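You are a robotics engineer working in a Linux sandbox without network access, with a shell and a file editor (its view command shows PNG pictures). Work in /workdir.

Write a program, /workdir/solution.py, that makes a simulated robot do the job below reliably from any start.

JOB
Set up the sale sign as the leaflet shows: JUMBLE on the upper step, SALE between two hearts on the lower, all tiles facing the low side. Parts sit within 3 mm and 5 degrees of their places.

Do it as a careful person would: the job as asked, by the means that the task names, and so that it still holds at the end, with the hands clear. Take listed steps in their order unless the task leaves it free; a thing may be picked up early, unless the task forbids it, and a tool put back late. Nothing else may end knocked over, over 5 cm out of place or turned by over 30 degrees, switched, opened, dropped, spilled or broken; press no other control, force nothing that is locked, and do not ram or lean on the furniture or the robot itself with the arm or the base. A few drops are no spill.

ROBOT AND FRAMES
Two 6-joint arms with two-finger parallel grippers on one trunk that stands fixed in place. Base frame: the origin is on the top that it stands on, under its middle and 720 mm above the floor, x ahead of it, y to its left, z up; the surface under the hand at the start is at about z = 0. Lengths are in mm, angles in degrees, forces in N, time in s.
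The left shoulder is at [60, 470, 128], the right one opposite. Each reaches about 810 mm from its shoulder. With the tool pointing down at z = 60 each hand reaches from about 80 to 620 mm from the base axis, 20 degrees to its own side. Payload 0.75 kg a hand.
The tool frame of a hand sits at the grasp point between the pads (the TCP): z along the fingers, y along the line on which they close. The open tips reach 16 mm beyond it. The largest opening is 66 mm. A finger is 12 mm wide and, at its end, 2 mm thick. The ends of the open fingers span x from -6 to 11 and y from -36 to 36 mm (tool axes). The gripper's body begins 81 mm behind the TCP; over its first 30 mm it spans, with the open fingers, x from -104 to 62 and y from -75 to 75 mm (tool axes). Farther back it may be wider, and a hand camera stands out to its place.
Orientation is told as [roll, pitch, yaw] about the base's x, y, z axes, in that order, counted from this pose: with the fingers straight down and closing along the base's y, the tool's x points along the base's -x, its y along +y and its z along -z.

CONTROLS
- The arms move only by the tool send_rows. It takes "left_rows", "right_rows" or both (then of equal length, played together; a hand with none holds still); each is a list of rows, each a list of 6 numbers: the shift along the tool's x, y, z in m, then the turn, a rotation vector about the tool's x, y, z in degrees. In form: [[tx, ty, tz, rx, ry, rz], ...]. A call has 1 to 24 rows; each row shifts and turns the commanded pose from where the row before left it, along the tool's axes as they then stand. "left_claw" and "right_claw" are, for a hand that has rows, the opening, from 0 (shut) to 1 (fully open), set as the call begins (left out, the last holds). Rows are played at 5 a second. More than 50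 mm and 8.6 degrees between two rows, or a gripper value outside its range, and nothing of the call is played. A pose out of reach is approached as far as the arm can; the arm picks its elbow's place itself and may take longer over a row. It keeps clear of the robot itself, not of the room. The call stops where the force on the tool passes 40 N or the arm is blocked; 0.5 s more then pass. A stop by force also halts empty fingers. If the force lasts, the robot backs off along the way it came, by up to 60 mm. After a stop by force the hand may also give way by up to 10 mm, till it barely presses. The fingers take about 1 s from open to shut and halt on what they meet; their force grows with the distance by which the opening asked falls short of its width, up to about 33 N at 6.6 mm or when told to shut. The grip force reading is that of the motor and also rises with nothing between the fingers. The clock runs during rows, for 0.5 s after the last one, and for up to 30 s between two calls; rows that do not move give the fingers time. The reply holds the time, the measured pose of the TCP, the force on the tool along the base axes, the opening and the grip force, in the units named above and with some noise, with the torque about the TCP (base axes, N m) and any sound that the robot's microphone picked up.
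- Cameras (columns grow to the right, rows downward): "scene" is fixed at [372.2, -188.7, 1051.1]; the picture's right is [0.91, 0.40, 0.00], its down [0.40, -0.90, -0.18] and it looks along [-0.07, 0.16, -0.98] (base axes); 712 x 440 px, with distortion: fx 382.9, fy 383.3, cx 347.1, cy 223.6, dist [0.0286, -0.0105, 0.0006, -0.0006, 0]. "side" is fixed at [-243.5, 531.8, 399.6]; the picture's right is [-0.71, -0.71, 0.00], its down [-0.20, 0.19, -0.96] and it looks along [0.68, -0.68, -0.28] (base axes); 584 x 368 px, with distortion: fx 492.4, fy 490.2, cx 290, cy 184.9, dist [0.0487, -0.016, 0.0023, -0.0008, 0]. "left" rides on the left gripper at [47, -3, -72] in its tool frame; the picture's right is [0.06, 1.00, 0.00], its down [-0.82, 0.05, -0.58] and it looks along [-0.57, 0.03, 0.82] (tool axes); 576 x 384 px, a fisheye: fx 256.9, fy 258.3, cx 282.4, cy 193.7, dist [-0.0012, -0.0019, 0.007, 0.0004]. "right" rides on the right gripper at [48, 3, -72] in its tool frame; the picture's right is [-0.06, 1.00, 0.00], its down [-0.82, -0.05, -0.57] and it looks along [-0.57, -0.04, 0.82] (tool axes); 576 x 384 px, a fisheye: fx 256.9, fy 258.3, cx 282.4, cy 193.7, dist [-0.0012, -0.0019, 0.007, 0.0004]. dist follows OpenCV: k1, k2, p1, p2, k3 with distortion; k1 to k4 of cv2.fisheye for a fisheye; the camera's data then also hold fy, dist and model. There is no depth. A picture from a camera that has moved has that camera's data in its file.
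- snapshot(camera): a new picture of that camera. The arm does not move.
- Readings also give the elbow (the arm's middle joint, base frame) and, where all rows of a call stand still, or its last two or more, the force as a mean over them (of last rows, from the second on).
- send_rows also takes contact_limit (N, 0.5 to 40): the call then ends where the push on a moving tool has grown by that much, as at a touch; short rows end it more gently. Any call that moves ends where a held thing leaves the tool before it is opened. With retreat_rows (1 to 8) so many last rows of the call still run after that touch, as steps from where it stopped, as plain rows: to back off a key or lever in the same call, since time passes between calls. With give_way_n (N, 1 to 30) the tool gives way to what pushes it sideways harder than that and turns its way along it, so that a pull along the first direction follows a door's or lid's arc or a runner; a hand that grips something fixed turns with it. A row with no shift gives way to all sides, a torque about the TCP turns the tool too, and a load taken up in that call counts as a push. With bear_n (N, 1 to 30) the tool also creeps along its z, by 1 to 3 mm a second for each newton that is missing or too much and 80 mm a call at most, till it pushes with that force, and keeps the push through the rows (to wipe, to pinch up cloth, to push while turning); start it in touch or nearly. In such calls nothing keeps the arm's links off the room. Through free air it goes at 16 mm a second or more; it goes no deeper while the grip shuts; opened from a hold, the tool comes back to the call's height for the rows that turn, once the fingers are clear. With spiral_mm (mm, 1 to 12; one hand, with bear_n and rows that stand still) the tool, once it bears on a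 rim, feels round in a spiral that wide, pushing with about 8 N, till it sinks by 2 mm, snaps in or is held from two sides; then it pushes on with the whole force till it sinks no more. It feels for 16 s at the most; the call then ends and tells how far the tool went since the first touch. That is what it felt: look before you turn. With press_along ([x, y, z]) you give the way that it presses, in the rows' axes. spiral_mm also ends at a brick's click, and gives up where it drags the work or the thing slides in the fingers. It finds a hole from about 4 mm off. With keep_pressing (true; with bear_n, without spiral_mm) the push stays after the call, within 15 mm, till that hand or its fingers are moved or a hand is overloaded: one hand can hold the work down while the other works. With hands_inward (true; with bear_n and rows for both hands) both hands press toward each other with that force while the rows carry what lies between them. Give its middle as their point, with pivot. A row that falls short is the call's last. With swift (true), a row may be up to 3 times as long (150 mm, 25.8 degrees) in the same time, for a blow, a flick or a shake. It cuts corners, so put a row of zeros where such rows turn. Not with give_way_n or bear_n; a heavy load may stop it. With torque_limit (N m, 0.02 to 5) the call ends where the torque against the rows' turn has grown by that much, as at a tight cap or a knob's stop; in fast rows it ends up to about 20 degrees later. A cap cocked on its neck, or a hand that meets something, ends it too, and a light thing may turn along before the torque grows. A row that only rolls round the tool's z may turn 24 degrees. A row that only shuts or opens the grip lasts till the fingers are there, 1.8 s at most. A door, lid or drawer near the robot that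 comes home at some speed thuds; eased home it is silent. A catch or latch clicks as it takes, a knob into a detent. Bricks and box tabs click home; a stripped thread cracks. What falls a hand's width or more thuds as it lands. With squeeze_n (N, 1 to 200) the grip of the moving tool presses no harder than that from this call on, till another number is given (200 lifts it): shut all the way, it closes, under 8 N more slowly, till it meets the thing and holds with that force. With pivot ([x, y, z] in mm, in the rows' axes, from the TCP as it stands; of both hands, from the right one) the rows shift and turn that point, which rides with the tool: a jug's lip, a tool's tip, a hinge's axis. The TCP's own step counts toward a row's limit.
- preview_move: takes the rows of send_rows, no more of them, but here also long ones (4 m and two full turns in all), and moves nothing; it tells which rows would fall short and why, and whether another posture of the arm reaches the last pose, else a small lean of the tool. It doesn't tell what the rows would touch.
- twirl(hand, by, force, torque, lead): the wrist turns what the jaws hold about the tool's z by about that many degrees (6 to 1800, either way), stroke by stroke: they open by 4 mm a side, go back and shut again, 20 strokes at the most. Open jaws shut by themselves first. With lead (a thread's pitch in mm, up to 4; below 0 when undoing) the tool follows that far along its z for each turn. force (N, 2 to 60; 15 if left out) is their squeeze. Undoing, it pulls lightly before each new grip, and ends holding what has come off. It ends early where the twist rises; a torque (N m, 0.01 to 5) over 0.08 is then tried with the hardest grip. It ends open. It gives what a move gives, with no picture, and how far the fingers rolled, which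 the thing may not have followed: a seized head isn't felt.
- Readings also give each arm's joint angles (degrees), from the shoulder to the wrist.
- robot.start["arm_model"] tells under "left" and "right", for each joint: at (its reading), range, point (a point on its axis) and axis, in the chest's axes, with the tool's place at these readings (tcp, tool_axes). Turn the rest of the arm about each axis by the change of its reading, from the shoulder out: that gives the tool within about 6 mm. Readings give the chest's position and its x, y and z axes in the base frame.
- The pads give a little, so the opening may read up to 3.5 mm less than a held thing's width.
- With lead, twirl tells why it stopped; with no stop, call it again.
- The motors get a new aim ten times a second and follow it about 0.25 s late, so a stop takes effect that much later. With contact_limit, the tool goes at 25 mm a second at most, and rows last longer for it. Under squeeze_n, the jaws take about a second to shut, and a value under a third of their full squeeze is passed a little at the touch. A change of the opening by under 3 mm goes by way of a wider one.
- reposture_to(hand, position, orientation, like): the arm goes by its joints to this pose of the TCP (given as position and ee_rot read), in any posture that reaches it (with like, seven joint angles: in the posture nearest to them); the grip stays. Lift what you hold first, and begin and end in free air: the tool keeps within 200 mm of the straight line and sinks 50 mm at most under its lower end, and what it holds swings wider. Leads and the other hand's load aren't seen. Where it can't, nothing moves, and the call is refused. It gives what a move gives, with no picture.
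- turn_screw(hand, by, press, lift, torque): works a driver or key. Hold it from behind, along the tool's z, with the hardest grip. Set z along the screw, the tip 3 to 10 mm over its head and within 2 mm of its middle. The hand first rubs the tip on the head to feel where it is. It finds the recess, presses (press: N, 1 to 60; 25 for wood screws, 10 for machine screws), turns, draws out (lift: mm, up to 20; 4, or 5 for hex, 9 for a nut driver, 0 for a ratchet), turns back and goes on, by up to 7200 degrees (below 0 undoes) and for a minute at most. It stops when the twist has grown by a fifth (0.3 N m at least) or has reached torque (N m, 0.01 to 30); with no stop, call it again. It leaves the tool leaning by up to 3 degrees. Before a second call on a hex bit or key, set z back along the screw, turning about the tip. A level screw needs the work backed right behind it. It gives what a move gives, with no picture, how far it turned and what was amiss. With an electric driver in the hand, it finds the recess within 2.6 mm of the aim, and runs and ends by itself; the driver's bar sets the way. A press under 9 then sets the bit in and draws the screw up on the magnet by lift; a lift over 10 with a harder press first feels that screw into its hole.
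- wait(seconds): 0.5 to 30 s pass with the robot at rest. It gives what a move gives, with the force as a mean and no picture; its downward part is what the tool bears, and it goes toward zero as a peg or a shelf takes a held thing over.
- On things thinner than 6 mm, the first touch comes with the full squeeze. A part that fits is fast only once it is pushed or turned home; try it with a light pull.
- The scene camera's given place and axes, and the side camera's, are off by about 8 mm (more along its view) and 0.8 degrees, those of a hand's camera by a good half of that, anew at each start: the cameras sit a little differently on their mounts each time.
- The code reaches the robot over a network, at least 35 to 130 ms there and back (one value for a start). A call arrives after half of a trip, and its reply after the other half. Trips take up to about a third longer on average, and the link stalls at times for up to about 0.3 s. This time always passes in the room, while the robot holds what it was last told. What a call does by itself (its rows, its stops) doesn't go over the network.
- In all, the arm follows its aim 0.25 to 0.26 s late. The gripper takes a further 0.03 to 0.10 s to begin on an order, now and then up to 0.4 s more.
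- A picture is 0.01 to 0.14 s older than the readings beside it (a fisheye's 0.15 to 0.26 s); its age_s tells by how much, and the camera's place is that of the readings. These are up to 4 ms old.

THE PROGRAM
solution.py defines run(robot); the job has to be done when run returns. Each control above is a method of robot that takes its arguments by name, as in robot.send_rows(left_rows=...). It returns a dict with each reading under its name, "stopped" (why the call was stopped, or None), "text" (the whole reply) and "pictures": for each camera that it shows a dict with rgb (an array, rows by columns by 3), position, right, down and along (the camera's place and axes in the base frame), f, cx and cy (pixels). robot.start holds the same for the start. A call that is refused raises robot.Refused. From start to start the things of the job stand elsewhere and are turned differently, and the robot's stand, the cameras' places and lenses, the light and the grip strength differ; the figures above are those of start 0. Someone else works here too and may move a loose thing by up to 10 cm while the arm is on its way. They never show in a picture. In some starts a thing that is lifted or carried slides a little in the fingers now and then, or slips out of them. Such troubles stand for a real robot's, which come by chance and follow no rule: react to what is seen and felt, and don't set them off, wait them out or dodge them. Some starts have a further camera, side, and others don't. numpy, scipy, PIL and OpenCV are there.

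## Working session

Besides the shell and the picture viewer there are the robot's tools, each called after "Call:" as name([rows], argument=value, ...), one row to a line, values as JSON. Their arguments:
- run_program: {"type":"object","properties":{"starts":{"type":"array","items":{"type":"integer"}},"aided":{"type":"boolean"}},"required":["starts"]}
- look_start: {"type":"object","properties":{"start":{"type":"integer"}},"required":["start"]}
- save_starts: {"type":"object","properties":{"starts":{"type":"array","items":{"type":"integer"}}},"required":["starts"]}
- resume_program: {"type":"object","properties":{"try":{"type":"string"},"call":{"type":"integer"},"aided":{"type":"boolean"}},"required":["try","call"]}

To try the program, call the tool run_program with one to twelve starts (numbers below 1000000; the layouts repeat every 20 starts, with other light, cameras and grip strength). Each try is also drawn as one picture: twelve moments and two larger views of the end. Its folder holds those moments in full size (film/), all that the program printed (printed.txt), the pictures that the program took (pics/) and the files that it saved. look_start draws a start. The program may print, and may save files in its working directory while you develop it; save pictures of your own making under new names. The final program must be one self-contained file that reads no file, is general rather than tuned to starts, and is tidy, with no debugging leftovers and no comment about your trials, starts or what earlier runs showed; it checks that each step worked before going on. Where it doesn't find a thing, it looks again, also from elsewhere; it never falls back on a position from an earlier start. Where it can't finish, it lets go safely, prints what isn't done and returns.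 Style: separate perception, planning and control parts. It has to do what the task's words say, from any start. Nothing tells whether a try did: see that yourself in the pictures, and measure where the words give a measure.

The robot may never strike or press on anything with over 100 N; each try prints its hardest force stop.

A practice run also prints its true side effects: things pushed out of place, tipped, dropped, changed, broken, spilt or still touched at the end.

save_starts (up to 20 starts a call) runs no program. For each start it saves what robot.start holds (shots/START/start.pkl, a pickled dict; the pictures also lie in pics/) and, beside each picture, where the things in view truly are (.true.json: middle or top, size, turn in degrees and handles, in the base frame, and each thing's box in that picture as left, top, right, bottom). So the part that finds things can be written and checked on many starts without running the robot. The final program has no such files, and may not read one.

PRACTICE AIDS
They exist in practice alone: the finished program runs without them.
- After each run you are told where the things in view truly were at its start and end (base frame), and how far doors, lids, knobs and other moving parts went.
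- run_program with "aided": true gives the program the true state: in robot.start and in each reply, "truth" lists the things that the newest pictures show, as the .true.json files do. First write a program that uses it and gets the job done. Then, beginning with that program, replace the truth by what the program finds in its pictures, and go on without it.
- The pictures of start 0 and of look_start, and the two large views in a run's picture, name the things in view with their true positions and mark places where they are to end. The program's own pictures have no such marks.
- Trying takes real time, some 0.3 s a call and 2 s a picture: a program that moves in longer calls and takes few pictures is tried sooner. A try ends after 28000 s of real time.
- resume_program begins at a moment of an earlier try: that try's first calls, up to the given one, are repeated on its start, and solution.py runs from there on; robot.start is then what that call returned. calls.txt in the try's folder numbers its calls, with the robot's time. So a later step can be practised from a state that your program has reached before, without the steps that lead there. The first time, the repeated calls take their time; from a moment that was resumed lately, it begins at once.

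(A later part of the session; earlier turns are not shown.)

```bash
cd /workdir && cat src/35_stand.py src/37_tiles.py src/38_fallen.py
```

```text
# ======================================================================================
# Perception: the board and the stand
# ======================================================================================

def plan_view(picture, image, height, scale=4.0):
    """The image as seen from straight above, for things at that height; and each cell's x, y."""
    cells = np.stack(np.meshgrid(np.arange(0, 720, scale), np.arange(-700, 700, scale)), -1)
    pixels = picture.pixels(np.concatenate([cells, np.full_like(cells[..., :1], height)], -1))
    return sample(image * picture.clear, pixels), cells


def rectangle_response(view, half, yaw, rim, scale=4.0):
    """Mean of the view within a rectangle about each cell, less its mean in a rim round that."""
    size = int((np.linalg.norm(half) + rim) / scale)
    offsets = np.stack(np.meshgrid(*[np.arange(-size, size + 1) * scale] * 2), -1)
    beyond = (np.abs(offsets @ turn(2, yaw)[:2, :2]) - half).max(-1)
    inside, round_it = beyond < 0, (beyond >= 0) & (beyond < rim)
    return cv2.filter2D(view, -1, inside / inside.sum() - round_it / round_it.sum(), borderType=cv2.BORDER_CONSTANT)


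def colourfulness(picture):
    """+1 for wood and paint, -1 for the board's cream and for grey, 0 for what is too dark to tell."""
    rgb = blurred(picture.rgb, 1.0) + 5
    warmth, greenness = np.log(rgb[..., 0] / rgb[..., 2]), np.log(rgb[..., 1] ** 2 / rgb[..., 0] / rgb[..., 2])
    lit = (rgb.max(2) > 0.5 * np.median(rgb.max(2)[picture.clear > 0])) & (picture.clear > 0)
    chroma = np.hypot(warmth - np.percentile(warmth[lit], 15), greenness - np.median(greenness[lit]))
    return (np.clip((chroma - 0.25) / 0.12, -1, 1) * (rgb.max(2) > 30)).astype(np.float32)


def rough_stands(picture):
    """Wooden oblongs amid cream, the clearest first: poses good to some 20 mm and up to half a turn."""
    view, cells = plan_view(picture, colourfulness(picture), 55)
    yaws = np.arange(-90, 90, 3)
    responses = np.array([rectangle_response(view, STAND_HALF + 4, yaw, 25) for yaw in yaws])
    for _ in range(3):
        turned, row, column = np.unravel_index(responses.argmax(), responses.shape)
        if responses.max() > 0.4:
            yield frame((*cells[row, column], 0), turn(2, yaws[turned]))
        responses[:, np.linalg.norm(cells - cells[row, column], axis=-1) < 60] = 0


def board_under(pictures, stand):
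    """The pose of the board's middle: it lies square to the stand, and its opposite edges show as two lines."""
    shifts, along = np.arange(-80, 81, 2.0), np.linspace(-0.85, 0.85, 60)
    support = np.zeros((2, len(shifts)))
    for picture in pictures:
        image = np.dstack([np.log(picture.rgb + 10), 0.2 * colourfulness(picture)])
        for axis, side in itertools.product((0, 1), (-1, 1)):
            lines = np.full((2, len(shifts), len(along), 3), BOARD_TOP)
            lines[..., axis] = shifts[:, None] + side * (BOARD_HALF[axis] + np.reshape([-5, 7], (2, 1, 1)))
            lines[..., 1 - axis] = along * BOARD_HALF[1 - axis]
            points = place(stand, lines.reshape(-1, 3))
            seen = picture.shows(points, stand_boxes(stand), 12).reshape(lines.shape[:-1]).all(0)
            inside, outside = sample(image, picture.pixels(points)).reshape(*lines.shape[:-1], 4)
            steps = np.tanh(5 * (inside - outside)) * (seen & (inside[..., 3] < 0))[..., None]
            support[axis] += np.linalg.norm(steps.mean(1), axis=-1)
    return stand @ frame((*shifts[support.argmax(1)], 0))


def stand_edges(eye, filled):
    """The rims of the open pockets, the riser's top and the stand's outline, for an eye in the stand's frame."""
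    end, along = STAND_HALF[1] * np.eye(3)[1], np.eye(3)[1]
    riser = np.array([RISER_X, 0, UPPER.top])
    lines = [(riser - end, riser + end, (1, 0, 0), True, 90)]
    for pocket, side in itertools.product(POCKETS, (-1, 1)):
        if pocket not in filled:
            half = np.array([pocket.step.pocket_half_thickness, POCKET_HALF_WIDTH, 0])
            lines.append((pocket.mouth + half * [side, -1, 0], pocket.mouth + half * [side, 1, 0], (side, 0, 0), True, 13))
            lines.append((pocket.mouth + half * [-1, side, 0], pocket.mouth + half * [1, side, 0], (0, side, 0), True, 7))
    corners, following = STAND_SECTION, np.roll(STAND_SECTION, -1, axis=0)
    normals = np.cross(unit(following - corners), along)
    creases = [(corner + side * end, other + side * end, normal, side * along)
               for corner, other, normal in zip(corners, following, normals) for side in (-1, 1)]
    creases += [(corner - end, corner + end, normal, other)
                for corner, normal, other in zip(corners, normals, np.roll(normals, 1, axis=0)) if corner[0] != RISER_X]
    for start, finish, one, other in creases:
        if (one @ (eye - start)) * (other @ (eye - start)) < 0:
            lines.append((start, finish, -unit(one + other), False, int(np.linalg.norm(finish - start) / 3)))
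    edges = Edges.along(lines)
    seated = [Box(pocket.seat, TILE_HALF + 2) for pocket in filled]
    return edges.only(~hidden_by([*stand_boxes(np.eye(4), -0.05), *seated], eye, edges.points))


def seated_tile_edges(picture, pose, pocket, filled):
    """The edges in view of the tile in a pocket, in the frame of a stand at that pose (camera axes)."""
    edges = tile_outline(picture, pose @ pocket.seat).shifted(pocket.seat[:3, 3])
    boxes = [*stand_boxes(np.eye(4)), *(Box(other.seat, TILE_HALF) for other in filled if other != pocket)]
    return edges.only(~hidden_by(boxes, inverse(pose)[:3, 3], edges.points, 1.5))


def see_stand(picture, stand, prior, filled, boxes):
    """Fits the stand, expected at that pose and with tiles in the filled pockets, to the picture.

    prior is the covariance of the camera's pose relative to the stand; boxes may be in the way.
    The fit's pose is the stand's in the camera's axes.
    """
    expected = inverse(picture.pose) @ stand

    def thinned(edges, pose, near):
        ranges = np.linalg.norm(place(pose, edges.points), axis=1)
        return edges.only(np.arange(len(ranges)) * 0.618 % 1 < near / ranges)

    wood = thinned(stand_edges(inverse(expected)[:3, 3], filled), expected, 75)
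    wood = wood.only(~hidden_by(boxes, picture.eye, place(stand, wood.points)))
    shade = np.log(blurred(picture.rgb, 1.2) + 8)
    shade = np.dstack([shade[..., 0], shade[..., 0] - shade[..., 2], picture.clear])

    def score(changes):
        poses = twist(changes) @ expected
        on, off = (sample(shade, picture.project(place(poses, wood.points + shift * wood.inward))) for shift in (2.2, -3))
        contrast = np.where(wood.brighter, on[..., 0] - off[..., 0], on[..., 1] - off[..., 1])
        surprise = (changes @ inverse(prior) * changes).sum(-1)
        return (np.tanh(2.5 * contrast) * on[..., 2] * off[..., 2]).sum(-1) - 0.15 * surprise

    spread = np.linalg.cholesky(prior).T
    count, rounds = (4000, 8) if np.trace(prior[3:, 3:]) > 2 else (400, 3)
    change, _ = search(score, np.random.default_rng(0).normal(size=(count, 6)) @ spread * 1.2, spread * 0.4, rounds)
    guess = twist(change) @ expected
    edges = thinned(stand_edges(inverse(guess)[:3, 3], filled), guess, 130)
    for pocket in filled:
        edges += thinned(seated_tile_edges(picture, guess, pocket, filled), guess, 80)

    def in_view(pose):
        return edges.only(picture.shows(place(picture.pose @ pose, edges.points), boxes, 1.5))

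    return fit_edges(picture, guess, in_view, np.eye(4), prior, (4, 3, 2, 2), expected=expected)


def crosswise_hits(fit):
    """The hits among the edges that run across the stand: only these tell its place lengthwise."""
    return fit.gaps[np.abs(fit.edges.tangents[:, 1]) < 0.5] < 1.3


def is_stand(fit, share=0.55):
    crosswise = crosswise_hits(fit)
    return fit.matched > 40 and fit.share > share and (len(crosswise) < 6 or crosswise.mean() > 0.5)


def is_no_stand(fit):
    """Whether the stand should show well and plainly isn't there."""
    crosswise = crosswise_hits(fit)
    return fit.tried > 60 and (fit.share < 0.33 or (len(crosswise) > 14 and crosswise.mean() < 0.25))


def slide_covariance(camera, stand, shift, angle):
    """What a slide of the stand on the board means for the camera's pose relative to it, in camera axes."""
    seen = inverse(camera) @ stand
    slides = untwist(seen @ twist(0.01 * np.eye(6)[[0, 1, 5]]) @ inverse(seen)) * 100 * [[shift], [shift], [angle]]
    return slides.T @ slides

# ======================================================================================
# Perception: the tiles
# ======================================================================================

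# How a tile can rest: on its foot, on its narrow side, on its back.
ALL_RESTS = UPRIGHT, ON_SIDE, FLAT = np.eye(3), turn(0, 90), turn(1, 90)
LYING = (ON_SIDE, ON_SIDE.T, FLAT, FLAT.T)

# Colours as a share of the board's: the range on faces that look up, then on those that look sideways.
PAINTS = {
    "red": (((0.95, 0.33, 0.36), (1.05, 0.75, 0.85)), ((0.55, 0.14, 0.13), (0.55, 0.27, 0.27))),
    "orange": (((1.1, 0.6, 0.3), (1.15, 0.85, 0.7)), ((0.8, 0.41, 0.17), (0.8, 0.46, 0.25))),
    "yellow": (((1.12, 0.97, 0.35), (1.15, 1.05, 0.72)), ((0.75, 0.58, 0.18), (0.75, 0.63, 0.3))),
    "green": (((0.35, 0.75, 0.55), (0.7, 0.9, 0.85)), ((0.16, 0.35, 0.19), (0.26, 0.38, 0.28))),
    "blue": (((0.25, 0.48, 0.96), (0.7, 0.8, 1.1)), ((0.16, 0.3, 0.63), (0.36, 0.42, 0.6))),
    "purple": (((0.57, 0.43, 1.03), (0.85, 0.8, 1.12)), ((0.36, 0.24, 0.55), (0.42, 0.33, 0.5))),
    "teal": (((0.2, 0.8, 0.93), (0.6, 0.87, 1.0)), ((0.13, 0.42, 0.44), (0.29, 0.42, 0.4))),
    "pink": (((1.16, 0.78, 1.0), (1.16, 0.92, 1.1)), ((0.66, 0.36, 0.4), (0.66, 0.42, 0.5))),
    "white": (((1.05, 1.05, 1.05), (1.35, 1.42, 1.6)), ((0.6, 0.58, 0.57), (0.95, 0.97, 1.03))),
    "grey": (((0.65, 0.7, 0.81), (0.8, 0.85, 0.97)), ((0.42, 0.42, 0.45), (0.56, 0.59, 0.66))),
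    "brown": (((0.55, 0.38, 0.3), (0.85, 0.8, 0.88)), ((0.33, 0.21, 0.15), (0.4, 0.3, 0.26))),
    "board": (((0.65, 0.62, 0.58), (1.08, 1.08, 1.08)), ((0.55, 0.52, 0.47), (1.05, 1.05, 1.05))),
    "wood": (((0.75, 0.55, 0.35), (1.1, 0.92, 0.7)), ((0.4, 0.27, 0.15), (0.85, 0.68, 0.45))),
}
BACKGROUNDS = ("board", "wood")


@dataclass
class Sighting:
    """A tile as one picture shows it; its pose may be off by half a turn about any of its axes."""
    pose: np.ndarray
    quality: float
    precision: float
    colour_costs: dict
    face: float     # > 0: the face is on the pose's -x side; < 0: on its +x side
    top: float      # > 0: the glyph's head points along the pose's z

    @property
    def colour(self):
        return min(self.colour_costs, key=self.colour_costs.get)


def rest_height(rotation):
    return float(np.abs(rotation[2, :3]) @ TILE_HALF)


def laid_level(pose):
    """The pose that a tile takes on the board when it is let go near this one."""
    axis = np.abs(pose[2, :3]).argmax()
    return frame((*pose[:2, 3], BOARD_TOP + TILE_HALF[axis]), righting(pose[:3, axis] * np.sign(pose[2, axis])) @ pose[:3, :3])


def is_askew(pose):
    """Whether a tile at that pose does anything but rest level on the board."""
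    return angle_between(pose, laid_level(pose)) > 7 or distance(pose, laid_level(pose)) > 4


def resting(pose):
    """The way in which a tile at that pose rests."""
    return (FLAT, ON_SIDE, UPRIGHT)[np.abs(pose[2, :3]).argmax()]


def tile_edges():
    """The edges of a tile, and for each point the outward normals of the two faces that meet there."""
    lines, faces = [], []
    for axis, one, other in itertools.product(range(3), (-1, 1), (-1, 1)):
        normals = np.eye(3)[[(axis + 1) % 3, (axis + 2) % 3]] * [[one], [other]]
        middle, run = normals.sum(0) * TILE_HALF, np.eye(3)[axis] * TILE_HALF
        count = int(4 + TILE_HALF[axis] / 3)
        lines.append((middle - run, middle + run, -normals.sum(0), False, count))
        faces += [normals] * count
    return Edges.along(lines), np.array(faces)


TILE_EDGES, TILE_EDGE_FACES = tile_edges()
ROUNDING = 1.1      # radius of a tile's edges


def rounded_edges(pose):
    """Where the edges of a tile at that pose (camera axes) seem to be, and how squarely their faces show."""
    sight = inverse(pose)[:3, 3] - TILE_EDGES.points
    facing = (TILE_EDGE_FACES * unit(sight)[:, None]).sum(-1)
    outward = -TILE_EDGES.inward
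    grazed = unit(np.cross(sight, TILE_EDGES.tangents))
    grazed *= np.sign((grazed * outward).sum(1, keepdims=True))
    bulge = np.where(facing.min(1, keepdims=True) > 0, unit(outward), grazed)
    return replace(TILE_EDGES, points=TILE_EDGES.points + ROUNDING * (bulge - outward)), facing


def tile_outline(picture, pose):
    """The outline of a tile at that pose (camera axes), and the creases between faces that both show well."""
    edges, facing = rounded_edges(pose)
    breadth = facing * 2 * (np.abs(TILE_EDGE_FACES[:, ::-1]) @ TILE_HALF) * picture.focal[0] / np.linalg.norm(pose[:3, 3])
    return edges.only((facing.prod(1) < 0) | (breadth.min(1) > 3))


def tile_edges_in_view(picture, pose, boxes):
    edges = tile_outline(picture, pose)
    return edges.only(picture.shows(place(picture.pose @ pose, edges.points), boxes, 1.0))


def fit_tile(picture, pose, spread, boxes, slack=2.5):
    """Fits a tile near that pose (world); spread is its uncertainty along and about the world's axes."""
    back = inverse(picture.pose)
    reach = float(np.clip(slack * picture.focal[0] / distance(pose, picture.pose), 2.5, 14))
    prior = np.diag(np.square(spread)) if np.ndim(spread) == 1 else spread
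    fit = fit_edges(picture, back @ pose, lambda guess: tile_edges_in_view(picture, guess, boxes),
                    back @ frame(pose[:3, 3]), prior, (reach, max(reach / 2, 2.5), 2, 2))
    return replace(fit, pose=picture.pose @ fit.pose)


def face_points(axis, side, along_one, along_other):
    """A grid on a tile's face; the two ranges are shares of the half sizes along the following axes."""
    grid = np.stack(np.meshgrid(side, np.linspace(*along_one), np.linspace(*along_other)), -1).reshape(-1, 3)
    return np.roll(grid, axis, axis=1) * TILE_HALF


def tint(rgb):
    red, green, blue = np.moveaxis(np.asarray(rgb) + 0.04, -1, 0)
    most = np.maximum(red, np.maximum(green, blue))
    return np.stack([(red - green) / most, ((red + green) / 2 - blue) / most, 0.3 * np.log(most)], -1)


def paint_cost(tints, name, looks_up):
    """How ill the tint(s) suit a paint."""
    start, end = tint(PAINTS[name][0 if looks_up else 1])
    along = np.clip((tints - start) @ (end - start) / ((end - start) @ (end - start)), 0, 1)
    gap = (tints - start - along[..., None] * (end - start)) * [1, 1, 1 if looks_up else 0.5]
    return np.log1p((gap * gap).sum(-1) / 0.06 ** 2)


def colour_costs(picture, pose, white, boxes):
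    """How ill each paint suits the faces in view."""
    eye = place(inverse(pose), picture.eye[None])[0]
    costs, total = dict.fromkeys(PAINTS, 0.0), 1e-6
    for axis in range(3):
        facing = (abs(eye[axis]) - TILE_HALF[axis]) / np.linalg.norm(eye)
        points = face_points(axis, np.sign(eye[axis]), (-0.7, 0.7, 6), (-0.7, 0.7, 8))
        if axis == 0:
            points = np.vstack([face_points(0, np.sign(eye[0]), (-0.82, 0.82, 2), (-0.7, 0.7, 8)),
                                face_points(0, np.sign(eye[0]), (-0.7, 0.7, 10), (-0.65, 0.65, 2))])
        points = place(pose, points)
        points = points[picture.shows(points, boxes, 1.0)]
        if facing < 0.12 or len(points) < 12:
            continue
        seen = tint(np.median(sample(picture.rgb, picture.pixels(points)), 0) / white)
        for name in PAINTS:
            costs[name] += min(facing, 0.5) * paint_cost(seen, name, abs(pose[2, axis]) > 0.7)
        total += min(facing, 0.5)
    return {name: cost / total for name, cost in costs.items()} if total > 0.1 else None


def read_glyph(picture, pose, boxes):
    """Evidence for which broad side is the face and, if the face is in view, for which end is the top."""
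    eye = place(inverse(pose), picture.eye[None])[0]
    side, reach = np.sign(eye[0]), np.linalg.norm(eye)
    breadth = (abs(eye[0]) - TILE_HALF[0]) / reach * picture.focal[0] / reach * 50
    if breadth < 9:
        return 0.0, 0.0

    def ink(low, high):
        points = place(pose, face_points(0, side, (-0.62, 0.62, 14), (low, high, 10)))
        seen = picture.shows(points, boxes, 1.5)
        if seen.mean() < 0.7:
            return np.nan
        rgb = sample(picture.rgb, picture.pixels(points[seen]))
        plane = np.c_[points[seen] - points.mean(0), np.ones(seen.sum())]
        unevenness = rgb - plane @ np.linalg.lstsq(plane, rgb, rcond=1e-6)[0]
        return np.sqrt((unevenness ** 2).sum(1).mean()) / (np.linalg.norm(rgb.mean(0)) + 25)

    middle, head, foot = ink(-0.35, 0.35), ink(0.42, 0.8), ink(-0.8, -0.42)
    if np.isnan(middle):
        return 0.0, 0.0
    weight = min(breadth / 20, 2.0)
    written = float(np.clip(np.log(middle / 0.075) / 0.6, -1, 1))
    top = float(np.nan_to_num(np.clip(np.log(head / foot), -1, 1))) if written > 0.5 else 0.0
    return -side * written * weight, top * weight


def board_white(picture, board, boxes):
    """The board's colour in this picture."""
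    grid = np.stack(np.meshgrid(np.linspace(-1, 1, 30), np.linspace(-1, 1, 60), 1), -1).reshape(-1, 3)
    points = place(board, grid * [*(BOARD_HALF - 10), BOARD_TOP])
    points = points[picture.shows(points, boxes, 4) & (np.linalg.norm(points - picture.eye, axis=1) < 450)]
    return np.median(sample(picture.rgb, picture.pixels(points)), 0) if len(points) > 30 else np.full(3, 190.0)


def tile_proposals(picture, centre, radius, rest, allowed, scale=1.5):
    """Poses at which the outline of a resting tile's upper face shows, the clearest first."""
    half = np.abs(rest) @ TILE_HALF
    size = int((radius + 40) / scale)
    steps = np.arange(-size, size + 1) * scale
    cells = np.stack(np.meshgrid(steps + centre[0], steps + centre[1], BOARD_TOP + 2 * half[2]), -1)[:, :, 0]
    pixels = picture.pixels(cells.reshape(-1, 3)).reshape(len(steps), len(steps), 2)
    view = blurred(sample(blurred(picture.rgb, 0.6), pixels), 0.7)
    clear = cv2.erode(sample(picture.clear, pixels), np.ones((3, 3)))
    across, along = int(round(half[0] / scale)), int(round(half[1] / scale))
    best, best_yaw = np.zeros(clear.shape, np.float32), np.zeros(clear.shape)
    for yaw in np.arange(0, 180, 7.5):
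        warp = cv2.getRotationMatrix2D((size, size), yaw, 1)
        turned, usable = (cv2.warpAffine(image, warp, clear.shape) for image in (view, clear))
        response = 0
        for axis, offset, kernel in ((1, across, (1, 2 * along - 3)), (0, along, (2 * across - 3, 1))):
            rise = cv2.blur(cv2.Sobel(turned, -1, axis, 1 - axis, ksize=1) * usable[..., None], kernel)
            rise = cv2.sqrt(cv2.transform(rise * rise, np.ones((1, 3), np.float32)))
            rise = rise / (rise + 14)
            response = response + (np.roll(rise, offset, axis) + np.roll(rise, -offset, axis)) / 4
        response = cv2.warpAffine(response, warp, clear.shape, flags=cv2.WARP_INVERSE_MAP | cv2.INTER_LINEAR)
        best_yaw[response > best] = yaw
        best = np.maximum(best, response)
    peaks = (best >= cv2.dilate(best, np.ones((7, 7)))) & (best > 0.25) & (clear > 0.5)
    peaks &= np.linalg.norm(cells[..., :2] - centre[:2], axis=-1) < radius
    order = np.argsort(-best[peaks])
    middles, yaws = cells[peaks][order], best_yaw[peaks][order]
    return [frame(middle - [0, 0, half[2]], turn(2, yaw) @ rest)
            for middle, yaw, good in zip(middles, yaws, allowed(middles)) if good]


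def sight_tile(picture, pose, white, boxes, colour=None):
    """Fits a tile near the pose and reads its colour and glyph; None if there is no tile.

    A tile whose colour is known may look duller than a new one has to, as in the hand's shadow.
    """
    fit = fit_tile(picture, pose, (3, 3, 2, 3, 3, 3) if is_askew(pose) else (8, 8, 2, 0.4, 0.4, 12), boxes)
    whole = len(tile_edges_in_view(picture, inverse(picture.pose) @ fit.pose, ()).points)
    if fit.tried < 30 or fit.tried < 0.6 * whole or fit.share < 0.55:
        return None
    costs = colour_costs(picture, fit.pose, white, boxes)
    if costs is None:
        return None
    paints = {name: cost for name, cost in costs.items() if name not in BACKGROUNDS}
    misfit, background = min(paints.values()), min(costs[name] for name in BACKGROUNDS)
    if colour:
        if paints[colour] > min(misfit, background) + (1.5 if fit.share > 0.7 else 0.6):
            return None
    elif misfit > 2.8 or misfit > background + (-0.8 if misfit > 1.8 else 0.6 if fit.share > 0.8 else 0.1):
        return None
    daylight = np.clip((distance(fit.pose, picture.pose) - 130) / 80, 0.1, 1)
    paints = {name: cost * daylight for name, cost in paints.items()}
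    precision = 1 / np.trace(fit.covariance[:2, :2])
    return Sighting(fit.pose, fit.share * min(1.0, fit.tried / 50), precision, paints, *read_glyph(picture, fit.pose, boxes))


def find_tiles(picture, centre, radius, board, fixed, rests):
    """The tiles that rest within the radius of a point; `fixed` are the boxes of the stand and its tiles."""
    white = board_white(picture, board, fixed)

    def allowed(points):
        on_board = (np.abs(place(inverse(board), points)[:, :2]) < BOARD_HALF + 5).all(1)
        free = np.all([box.clearance(points * [1, 1, 0] + [0, 0, 20]) > 6 for box in fixed], 0)
        return on_board & free & picture.shows(points, fixed)

    def behind(pose, others):
        return any(Box(other.pose, TILE_HALF).hides(picture.eye, raised(pose, rest_height(pose) - 3)[None, :3, 3], 1)[0]
                   or distance(pose, other.pose) < 17 for other in others)

    candidates = []
    for rest in rests:
        sure = []
        for pose in tile_proposals(picture, centre, radius, rest, allowed)[:int(12 + radius / 5)]:
            if not behind(pose, sure):
                sighting = sight_tile(picture, pose, white, [*fixed, *(Box(other.pose, TILE_HALF) for other in sure)])
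                if sighting:
                    candidates.append(sighting)
                    if sighting.quality > 0.85:
                        sure.append(sighting)
    found = []
    for sighting in sorted(candidates, key=lambda candidate: -candidate.quality):
        if not behind(sighting.pose, found):
            found.append(sighting)
    for sighting in found:
        others = [Box(other.pose, TILE_HALF) for other in found if other is not sighting]
        sighting.face, sighting.top = read_glyph(picture, sighting.pose, [*fixed, *others])
    return found



# ======================================================================================
# Perception: a fallen tile, which may lie anyhow
# ======================================================================================

def tile_skin():
    """Patches of a tile's surface: their middles, and their outward normals scaled by their areas."""
    middles, areas = [], []
    for axis, side in itertools.product(range(3), (-1, 1)):
        counts = [int(2 + TILE_HALF[(axis + step) % 3] / 6) for step in (1, 2)]
        points = face_points(axis, side, *((1 / count - 1, 1 - 1 / count, count) for count in counts))
        middles.append(points)
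        areas += [side * np.eye(3)[axis] * 4 * TILE_HALF.prod() / TILE_HALF[axis] / len(points)] * len(points)
    return np.vstack(middles), np.array(areas)


SKIN_POINTS, SKIN_AREAS = tile_skin()


def paint_map(picture, colour, white, twins):
    """+1 on patches of that paint, glyphs included, and -1 elsewhere; 0 on known tiles that have it too."""
    tints = tint(blurred(picture.rgb, 0.7) / white)
    costs = {name: np.minimum(paint_cost(tints, name, True), paint_cost(tints, name, False)) for name in PAINTS}
    own = costs.pop(colour)
    patches = ((own < np.min(list(costs.values()), 0) + 0.1) & (own < 3)).astype(np.uint8)
    patches = cv2.morphologyEx(patches, cv2.MORPH_OPEN, np.ones((2, 2), np.uint8))
    patches = cv2.morphologyEx(patches, cv2.MORPH_CLOSE, np.ones((5, 5), np.uint8))
    cv2.drawContours(patches, cv2.findContours(patches, cv2.RETR_EXTERNAL, cv2.CHAIN_APPROX_SIMPLE)[0], -1, 1, -1)
    paint = (2.0 * patches - 1).astype(np.float32)
    for twin in twins:
        cv2.fillConvexPoly(paint, cv2.convexHull(picture.pixels(place(twin, TILE_POINTS * 1.15)).astype(np.int32)), 0)
    return paint * picture.clear


def painted_spot(pictures, paints, centre, radius, board, boxes):
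    """The point within the radius that looks most like the middle of a tile in all paint maps; or None."""
    steps = np.arange(-radius, radius + 1, 7.0)
    points = np.stack(np.meshgrid(steps + centre[0], steps + centre[1], np.arange(9, 170, 8.0)), -1).reshape(-1, 3)
    ahead = place(inverse(board), points)[:, 0] - BOARD_HALF[0]
    support = np.min([points[:, 2] - BOARD_TOP, *(box.clearance(points) for box in boxes)], 0)
    points = points[(ahead < 0) & (support < 36) & np.all([box.clearance(points) > 4 for box in boxes], 0)]
    scores = -0.001 * points[:, 2]
    for picture, paint in zip(pictures, paints):
        scores += sample(blurred(paint, 4), picture.pixels(points)) * picture.shows(points, boxes)
    return points[scores.argmax()] if scores.max() > 0.35 * len(pictures) else None


def covering_poses(pictures, paints, spot, boxes):
    """Poses near the spot at which a tile would cover the painted patches well."""
    def score(vectors):
        poses = twist(vectors)
        points, areas = place(poses, SKIN_POINTS), SKIN_AREAS @ np.swapaxes(poses[:, :3, :3], 1, 2)
        flat = points.reshape(-1, 3)
        room = np.min([flat[:, 2], *(box.clearance(flat) for box in boxes)], 0).reshape(len(poses), -1).min(1)
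        total = 60 * len(pictures) * np.minimum(room + 1, 0)
        for picture, paint in zip(pictures, paints):
            shown = np.maximum((areas * unit(picture.eye - points)).sum(-1), 0)
            shown *= ~hidden_by(boxes, picture.eye, flat).reshape(shown.shape)
            total += (shown * sample(paint, picture.pixels(points))).sum(1)
        return total

    random = np.random.default_rng(0)
    for _ in range(4):
        starts = np.c_[spot + random.normal(0, 5, (600, 3)), Rotation.random(600, random).as_rotvec(degrees=True)]
        yield twist(search(score, starts, np.diag([4, 4, 4, 14, 14, 14]), 7, 150)[0])


def fit_in_all(pictures, pose, boxes):
    """Fits a tile that may lie anyhow to several pictures: its pose, and its fit in each."""
    for spread, slack in ((4, 4), (2, 2.5)):
        covariance = np.diag([1, 1, 1, 4, 4, 4]) * spread ** 2
        for picture in pictures:
            fit = fit_tile(picture, pose, covariance, boxes, slack)
            pose = fit.pose
            covariance = inverse(inverse(covariance) + inverse(fit.covariance)) + 0.3 * np.eye(6)
    return pose, [fit_tile(picture, pose, (0.5, 0.5, 0.5, 0.3, 0.3, 0.3), boxes) for picture in pictures]


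def sight_fallen(pictures, whites, colour, guesses, boxes):
    """A tile of that colour near one of the guessed poses, as all the pictures show it; or None."""
    best = (12, None)
    for guess in guesses:
        pose, fits = fit_in_all(pictures, guess, boxes)
        pose = pose if is_askew(pose) else laid_level(pose)
        costs = [colour_costs(picture, pose, white, boxes) for picture, white in zip(pictures, whites)]
        costs = {name: np.mean([each[name] for each in costs if each] or [0]) for name in PAINTS}
        merit = sum(fit.matched - 0.5 * fit.tried for fit in fits)
        if merit > best[0] and costs[colour] < min(costs.values()) + 0.5:
            face, top = np.sum([read_glyph(picture, pose, boxes) for picture in pictures], 0)
            paints = {name: 10.0 * (name != colour) for name in PAINTS if name not in BACKGROUNDS}
            best = (merit, Sighting(pose, 1.0, 1.0, paints, face, top))
    return best[1]
```

```bash
cd /workdir && cat src/39_scene.py; cat src/60_control.py
```

```text
# ======================================================================================
# Perception: what is where
# ======================================================================================

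# The half turns that leave a tile's shape as it is, and how they change the signs of face and top.
HALF_TURNS = [(np.eye(4), 1, 1), (frame(rotation=turn(2, 180)), -1, 1),
              (frame(rotation=turn(0, 180)), 1, -1), (frame(rotation=turn(1, 180)), -1, -1)]
SURE = 0.7      # enough evidence for a tile's face or top


@dataclass(eq=False)
class Tile:
    """All that is known of one tile. `face` and `top` tell how sure the pose's x and z senses are."""
    pose: np.ndarray
    precision: float = 0.0
    colour_costs: dict = field(default_factory=dict)
    face: float = 0.0
    top: float = 0.0
    trust: float = 0.0
    looks: int = 0      # pictures taken just to read its face, since it was last set down
    fallen: bool = False
    pocket: Pocket = None

    @property
    def colour(self):
        return min(self.colour_costs, key=self.colour_costs.get)

    @property
    def box(self):
        return Box(self.pose, TILE_HALF)

    @property
    def upright(self):
        return self.pose[2, 2] > 0.9

    @property
    def unread(self):
        """Whether another look is worth while, to tell face from back or top from foot."""
        return self.looks < 3 and (self.face < SURE or (self.top < SURE and self.pose[2, 0] < 0.5))

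    def take_in(self, sighting):
        half_turn, face_sign, top_sign = min(HALF_TURNS, key=lambda entry: angle_between(self.pose, sighting.pose @ entry[0]))
        change = untwist(inverse(self.pose) @ sighting.pose @ half_turn)
        earlier = 0.25 * self.precision
        self.pose = self.pose @ twist(change * sighting.precision / (sighting.precision + earlier))
        self.precision = sighting.precision + earlier
        self.trust = min(self.trust + sighting.quality - 0.6, 1.0)
        for name, cost in sighting.colour_costs.items():
            self.colour_costs[name] = self.colour_costs.get(name, 0) + cost * sighting.quality
        self.face += face_sign * sighting.face
        self.top += top_sign * sighting.top
        self.face_forward()

    def face_forward(self):
        """Turns the pose by a half turn, if need be, so that it agrees with the evidence."""
        for half_turn, face_sign, top_sign in HALF_TURNS:
            if self.face * face_sign >= 0 and self.top * top_sign >= 0:
                self.pose, self.face, self.top = self.pose @ half_turn, abs(self.face), abs(self.top)
                break

    def matches(self, sighting):
        turned = min(angle_between(self.pose, sighting.pose @ half_turn) for half_turn, _, _ in HALF_TURNS)
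        return distance(self.pose, sighting.pose) < 12 and turned < 15


@dataclass(frozen=True, eq=False)
class Home:
    """Where a spare tile stood at first."""
    colour: str
    pose: np.ndarray

    def __str__(self):
        return f"the {self.colour} spare tile in its place"


def levelled(pose, eye):
    """The stand's pose, turned about the eye till it is level, and set on the table."""
    pose = frame(eye, righting(pose[:3, 2])) @ frame(-eye) @ pose
    return frame((*pose[:2, 3], 0), turn(2, heading(pose[:, 0])))


class Scene:
    """The stand, the board and the tiles, in the frame that both arms are calibrated to."""

    def __init__(self):
        self.stand = None
        self.board = None
        self.tiles = []
        self.homes = []
        self.gone = []      # tiles that are no longer where they were, and have not shown up elsewhere

    def tile_in(self, pocket):
        return next((tile for tile in self.tiles if tile.pocket == pocket), None)

    def loose_tiles(self):
        return [tile for tile in self.tiles if tile.pocket is None]

    def fixed_boxes(self):
        return [*stand_boxes(self.stand), *(tile.box for tile in self.tiles if tile.pocket)]

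    def tile_boxes(self, without=None):
        return [tile.box for tile in self.tiles if tile is not without]

    def candidates(self, colour):
        """The loose tiles of that colour: the surest first, then the fallen, then the nearest to the stand."""
        return sorted((tile for tile in self.loose_tiles() if tile.colour == colour),
                      key=lambda tile: (-min(tile.trust, 0.45), not tile.fallen, distance(tile.pose, self.stand)))

    def lacking(self):
        """The colours of which fewer tiles are known than there should be."""
        known = [tile.colour for tile in self.tiles if tile.trust > 0.12]
        needed = [target.colour for target in (*POCKETS, *self.homes)]
        return [colour for colour in dict.fromkeys(needed) if known.count(colour) < needed.count(colour)]

    def is_done(self, target):
        """Whether a pocket is filled, or a spare tile has either not fallen or is back at its home."""
        if isinstance(target, Pocket):
            return self.tile_in(target) is not None
        return all(not tile.fallen or (distance(tile.pose, target.pose) < 25 and angle_between(tile.pose, target.pose) < 20)
                   for tile in self.candidates(target.colour)[:1])

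    def undone(self):
        return [target for target in (*POCKETS, *self.homes) if not self.is_done(target)]

    def take_stock(self):
        """Closes the first survey, in which all tiles stand on their feet."""
        for tile in self.tiles:
            tile.top = 2.0 if tile.upright else -2.0
            tile.face_forward()
        spares = [self.candidates(colour) for colour in PAINTS if colour not in COLOUR_OF.values()]
        self.homes = [Home(tiles[0].colour, tiles[0].pose) for tiles in spares if tiles and tiles[0].trust > 0.3]
        self.gone.clear()

    def last_seen(self, colour):
        return next((tile.pose[:3, 3] for tile in reversed(self.gone) if tile.colour == colour), None)

    def add(self, sighting):
        standing = resting(sighting.pose) is UPRIGHT and not is_askew(sighting.pose)
        tile = Tile(sighting.pose, top=0.6 * sighting.pose[2, 2] * standing, fallen=not standing)
        tile.take_in(sighting)
        self.tiles.append(tile)
        self.gone = [other for other in self.gone if other.colour != tile.colour]
        return tile

    def doubt(self, tile, amount):
        tile.trust -= amount
        if tile.trust < 0 and tile in self.tiles:
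            self.tiles.remove(tile)
            if tile.colour in self.lacking():
                self.gone.append(tile)

    def filled_pockets(self):
        return [pocket for pocket in POCKETS if self.tile_in(pocket)]

    def fit_stand(self, picture, prior, held=(), without=None):
        boxes = [*held, *(tile.box for tile in self.loose_tiles() if tile is not without)]
        return see_stand(picture, self.stand, prior, self.filled_pockets(), boxes)

    def discover_stand(self, picture, prior):
        """Seeks the stand all over the picture; True if it was found."""
        for rough in rough_stands(picture):
            unsure = prior + slide_covariance(picture.pose, rough, 12, 2)
            fit = max((see_stand(picture, rough @ frame(rotation=turn(2, yaw)), unsure, self.filled_pockets(), ())
                       for yaw in (0, 180)), key=lambda fit: fit.matched)
            if is_stand(fit, 0.68):
                self.move_stand(levelled(picture.pose @ fit.pose, picture.eye))
                return True
        return False

    def note_stand(self, picture, fit):
        """Follows a small slide of the stand, as far as the fit can tell it."""
        seen = inverse(picture.pose) @ self.stand
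        slides = untwist(seen @ twist(0.01 * np.eye(6)[[0, 1, 5]]) @ inverse(seen)) * 100
        weight = inverse(fit.covariance + np.diag(Calibration.MODEL_NOISE ** 2))
        x, y, angle = np.linalg.solve(slides @ weight @ slides.T + np.diag([2.0, 2.0, 40.0]),
                                      slides @ weight @ untwist(fit.pose @ inverse(seen)))
        self.move_stand(self.stand @ frame((x, y, 0), turn(2, angle)))

    def move_stand(self, stand):
        self.stand = stand
        for tile in self.tiles:
            if tile.pocket:
                tile.pose = stand @ tile.pocket.seat

    def note_tiles(self, picture, centre, radius, rests=(UPRIGHT,), held=None):
        """Brings the tiles within the radius up to date; returns those that were seen."""
        in_hand = [Box(held.pose, TILE_HALF + 2)] if held else []
        near = [tile for tile in self.loose_tiles()
                if tile is not held and np.linalg.norm(tile.pose[:2, 3] - centre[:2]) < radius]
        otherwise = [tile for tile in near if is_askew(tile.pose) or not any(resting(tile.pose) is rest for rest in rests)]
        seen = []
        for tile in otherwise:
            self.look_for(tile, picture, seen, in_hand)
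        boxes = [*self.fixed_boxes(), *in_hand, *(tile.box for tile in otherwise if tile in self.tiles)]
        for sighting in find_tiles(picture, centre, radius, self.board, boxes, rests):
            tile = next((tile for tile in self.loose_tiles() if tile not in seen and tile.matches(sighting)), None)
            if tile:
                tile.take_in(sighting)
                seen.append(tile)
            elif sighting.quality > 0.7:
                seen.append(self.add(sighting))
        for tile in near:
            if tile not in seen and tile not in otherwise:
                self.look_for(tile, picture, seen, in_hand)
        return seen

    def paint_maps(self, pictures, colour):
        twins = [tile.pose for tile in self.tiles if tile.colour == colour and tile.trust > 0.12]
        return [paint_map(picture, colour, self.white_in(picture), twins) for picture in pictures]

    def white_in(self, picture):
        return board_white(picture, self.board, self.fixed_boxes())

    def stray_paint(self, picture, colour, centre, radius):
        """Where the picture shows a patch of that paint that no known tile accounts for; or None."""
        paints = self.paint_maps([picture], colour)
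        return painted_spot([picture], paints, centre, radius, self.board, self.fixed_boxes())

    def note_stray(self, pictures, colour, spot):
        """Makes out, from several pictures, a tile of that colour near the spot, however it lies."""
        paints = self.paint_maps(pictures, colour)
        board = board_box(self.board)
        boxes = [board, *stand_boxes(self.stand, -1),
                 *(tile.box for tile in self.tiles if tile.pocket or (tile.trust > 0.5 and tile.colour == colour))]
        spot = painted_spot(pictures, paints, spot, 70, self.board, boxes)
        if spot is not None:
            boxes = [box for box in boxes if box.clearance(spot[None]) < 110]
            level = find_tiles(pictures[-1], spot, 40, self.board, self.fixed_boxes(), ALL_RESTS)
            guesses = [*covering_poses(pictures, paints, spot, boxes), *(sighting.pose for sighting in level)]
            sighting = sight_fallen(pictures, [self.white_in(picture) for picture in pictures], colour, guesses,
                                    [box for box in boxes if box is not board])
            if sighting:
                self.add(sighting)

    def look_for(self, tile, picture, seen, in_hand):
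        """A tile that should show but wasn't among those seen: fits it where it was, else doubts it."""
        boxes = [*self.fixed_boxes(), *in_hand, *(other.box for other in seen)]
        crowded_out = any(other.box.clearance(place(tile.pose, TILE_POINTS)).min() < -3 and other.trust > tile.trust - 0.7
                          for other in seen)
        upper_face = place(tile.pose, TILE_POINTS)
        upper_face = upper_face[upper_face[:, 2] > upper_face[:, 2].max() - 3]
        if not crowded_out:
            if not picture.shows(upper_face, boxes, 2).all() or distance(tile.pose, picture.pose) > 340:
                return
            white = self.white_in(picture)
            shifts = [(0, 0, -3), (0, 0, 3), *itertools.product((-8, -4, 0, 4, 8), (-6, 0, 6), [0])]
            sightings = [sight_tile(picture, tile.pose @ frame(shift), white, boxes, tile.colour) for shift in shifts]
            sightings = [each for each in sightings if each and each.quality > 0.62 and tile.matches(each)]
            if sightings:
                tile.take_in(max(sightings, key=lambda sighting: sighting.quality))
                seen.append(tile)
                return
        self.doubt(tile, 2 if crowded_out else 0.35)

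    def see_seated(self, tile, picture):
        """The tile in its pocket as the picture shows it, in the frame of its seat; None if it doesn't show."""
        seat = (self.stand if picture.stand is None else picture.stand) @ tile.pocket.seat
        boxes = [*self.tile_boxes(tile), *stand_boxes(self.stand, -1.5)]
        fit = fit_tile(picture, seat, (1.5, 1.5, 3, 3, 3, 2), boxes)
        if fit.share < 0.7:
            fits = [fit_tile(picture, raised(seat, height), (2, 2, 3, 6, 6, 3), boxes) for height in (5, 10, 14)]
            fit = max([fit, *fits], key=lambda other: other.share + 0.1 * (other is fit))
        costs = colour_costs(picture, fit.pose, self.white_in(picture), boxes)
        if fit.tried < 25 or fit.share < 0.6 or costs is None or costs[tile.colour] > min(costs.values()) + 2:
            return None
        return Sighting(inverse(seat) @ fit.pose, fit.share, 0.0, costs, *read_glyph(picture, fit.pose, boxes))

    def unseat(self, tile, sighting):
        """Notes a tile as loose again: as it was seen in the frame of its seat, else as gone."""
        tile.pocket = None
        if sighting is None:
            self.doubt(tile, 2)
        else:
            tile.pose, tile.precision = tile.pose @ sighting.pose, 0.0
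            tile.face, tile.top = (evidence if evidence < -SURE else 2.0 for evidence in (sighting.face, sighting.top))
            tile.face_forward()


def sits_well(sighting):
    shift, lean = np.linalg.norm(untwist(sighting.pose).reshape(2, 3), axis=1)
    return shift < 3 and lean < 5 and min(sighting.face, sighting.top) > -SURE


def see_held_tile(picture, mount, tile_in_tool):
    """Fits the tile in the fingers, where it may have slid or turned; the fit's pose is in the camera's axes."""
    into_camera = inverse(mount)
    spread = np.diag([4, 0.6, 4, 0.6, 5, 0.6])

    def edges_at(pose):
        edges, facing = rounded_edges(pose)
        return edges.only(facing.max(1) > 0.06)

    def fit_from(x, z, angle):
        guess = into_camera @ twist([x, 0, z, 0, angle, 0]) @ tile_in_tool
        return fit_edges(picture, guess, edges_at, into_camera, spread ** 2, (10, 6, 4, 2.5, 2))

    fit = fit_from(0, 0, 0)
    if fit.share < 0.8:
        others = [fit_from(*start) for start in itertools.product((-4, 0, 4), (0, 6, 12), (-16, -8, 0, 8, 16))]
        fit = max([fit, *others], key=lambda other: other.matched - 0.4 * other.tried + 3 * (other is fit))
    return fit

# ======================================================================================
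# Control
# ======================================================================================

class Mishap(Exception):
    """A step did not go as planned."""


class GiveUp(Exception):
    """The job cannot go on."""


class Arm:
    """One arm, moved by joint angles. Its joints trail their aim by friction, which is made up for."""

    STILL = [0.0] * 6

    def __init__(self, robot, hand):
        self.robot, self.hand = robot, hand
        self.kinematics = Kinematics(robot.start, hand)
        self.read(robot.start)
        self.aim = self.joints
        self.tile, self.grip = None, None
        # Reading less aim, of a joint that rises and of one that falls.
        self.lags = np.array([[-0.15, -0.45, -0.6, -0.15, -0.1, -0.3], [0.12, 1.4, 0.3, 0.15, 0.4, 0.25]])
        given_mount = inverse(tool_reading(robot.start, hand)) @ Picture(robot.start["pictures"][hand]).pose
        self.calibration = Calibration(self.kinematics, given_mount)

    def read(self, reply):
        self.joints = self.kinematics.joints(tool_reading(reply, self.hand))
        self.opening, self.time = reply[f"{self.hand}_width"], reply["t"]

    @property
    def tool(self):
        return self.calibration.tool(self.joints)

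    def rest(self):
        self.read(self.robot.wait(seconds=0.5))

    def spans(self, width):
        """Whether the shut fingers stand as far apart as on a thing of that width."""
        return abs(self.opening - (width - 1.5)) < 3.5

    def picture(self, data=None):
        """A picture by the hand's camera, taken once the arm is at rest; or the given one."""
        if data is None:
            self.rest()
            data = self.robot.snapshot(camera=self.hand)["pictures"][self.hand]
        picture = Picture(data)
        picture.joints, picture.pose = self.joints, self.calibration.camera(self.joints)
        picture.mask_fingers(self.calibration.mount, self.opening)
        return picture

    def send(self, rows, opening=None, **options):
        """Plays the rows; returns why they were stopped, or None."""
        if opening is not None:
            options[f"{self.hand}_claw"] = float(np.clip(opening / FULL_OPENING, 0, 1))
        for first in range(0, len(rows), 24):
            try:
                reply = self.robot.send_rows(**{f"{self.hand}_rows": rows[first:first + 24]}, **options)
            except self.robot.Refused as refusal:
                raise GiveUp(f"the robot refused a move: {refusal}") from refusal
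            self.read(reply)
            if reply["stopped"]:
                self.aim = self.joints
                return reply["stopped"]
        return None

    def rows_through(self, aims):
        rows = []
        for start, end in zip([self.aim, *aims], aims):
            for count in itertools.count(1):
                poses = self.kinematics.tool(np.linspace(start, end, count + 1))
                steps = untwist(inverse(poses[:-1]) @ poses[1:])
                if np.linalg.norm(steps[:, :3], axis=1).max() < 45 and np.linalg.norm(steps[:, 3:], axis=1).max() < 8.4:
                    break
            rows += (steps * [0.001, 0.001, 0.001, 1, 1, 1]).tolist()
        return rows

    def follow(self, path, opening=None, touching=False):
        """Moves through the joint angles. A joint that has nowhere to go keeps its aim."""
        aims, aim, at, run = [], self.aim, self.joints, np.zeros(6)
        for joints in path:
            step = np.where(np.abs(joints - at) > 0.08, joints - at, 0)
            at, run = at + step, np.where(run * step < 0, step, run + step)
            aim = np.where(step != 0, joints - np.where(step > 0, *self.lags), aim)
            aims.append(aim)
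        rows = self.rows_through(aims)
        self.aim = aim
        stopped = self.send(rows, opening)
        if stopped:
            raise Mishap(f"the {self.hand} arm was stopped: {stopped}")
        if not touching:
            news = np.clip(self.joints - aim - self.lags, -1, 1)
            self.lags += 0.5 * news * np.array([run > 0.6, run < -0.6])

    def settle(self, tool, tolerance=2.0, tries=2):
        """Closes in on a nearby tool pose, moving only the joints that are well off."""
        goal = self.calibration.joints(tool)
        for _ in range(tries):
            if distance(self.tool, tool) < tolerance and angle_between(self.tool, tool) < tolerance:
                break
            off = np.abs(goal - self.joints) > np.array([0.15, 0.15, 0.2, 0.3, 0.3, 0.6])
            self.follow([np.where(off, goal, self.joints)])

    def set_opening(self, opening):
        self.send([self.STILL], opening)
```

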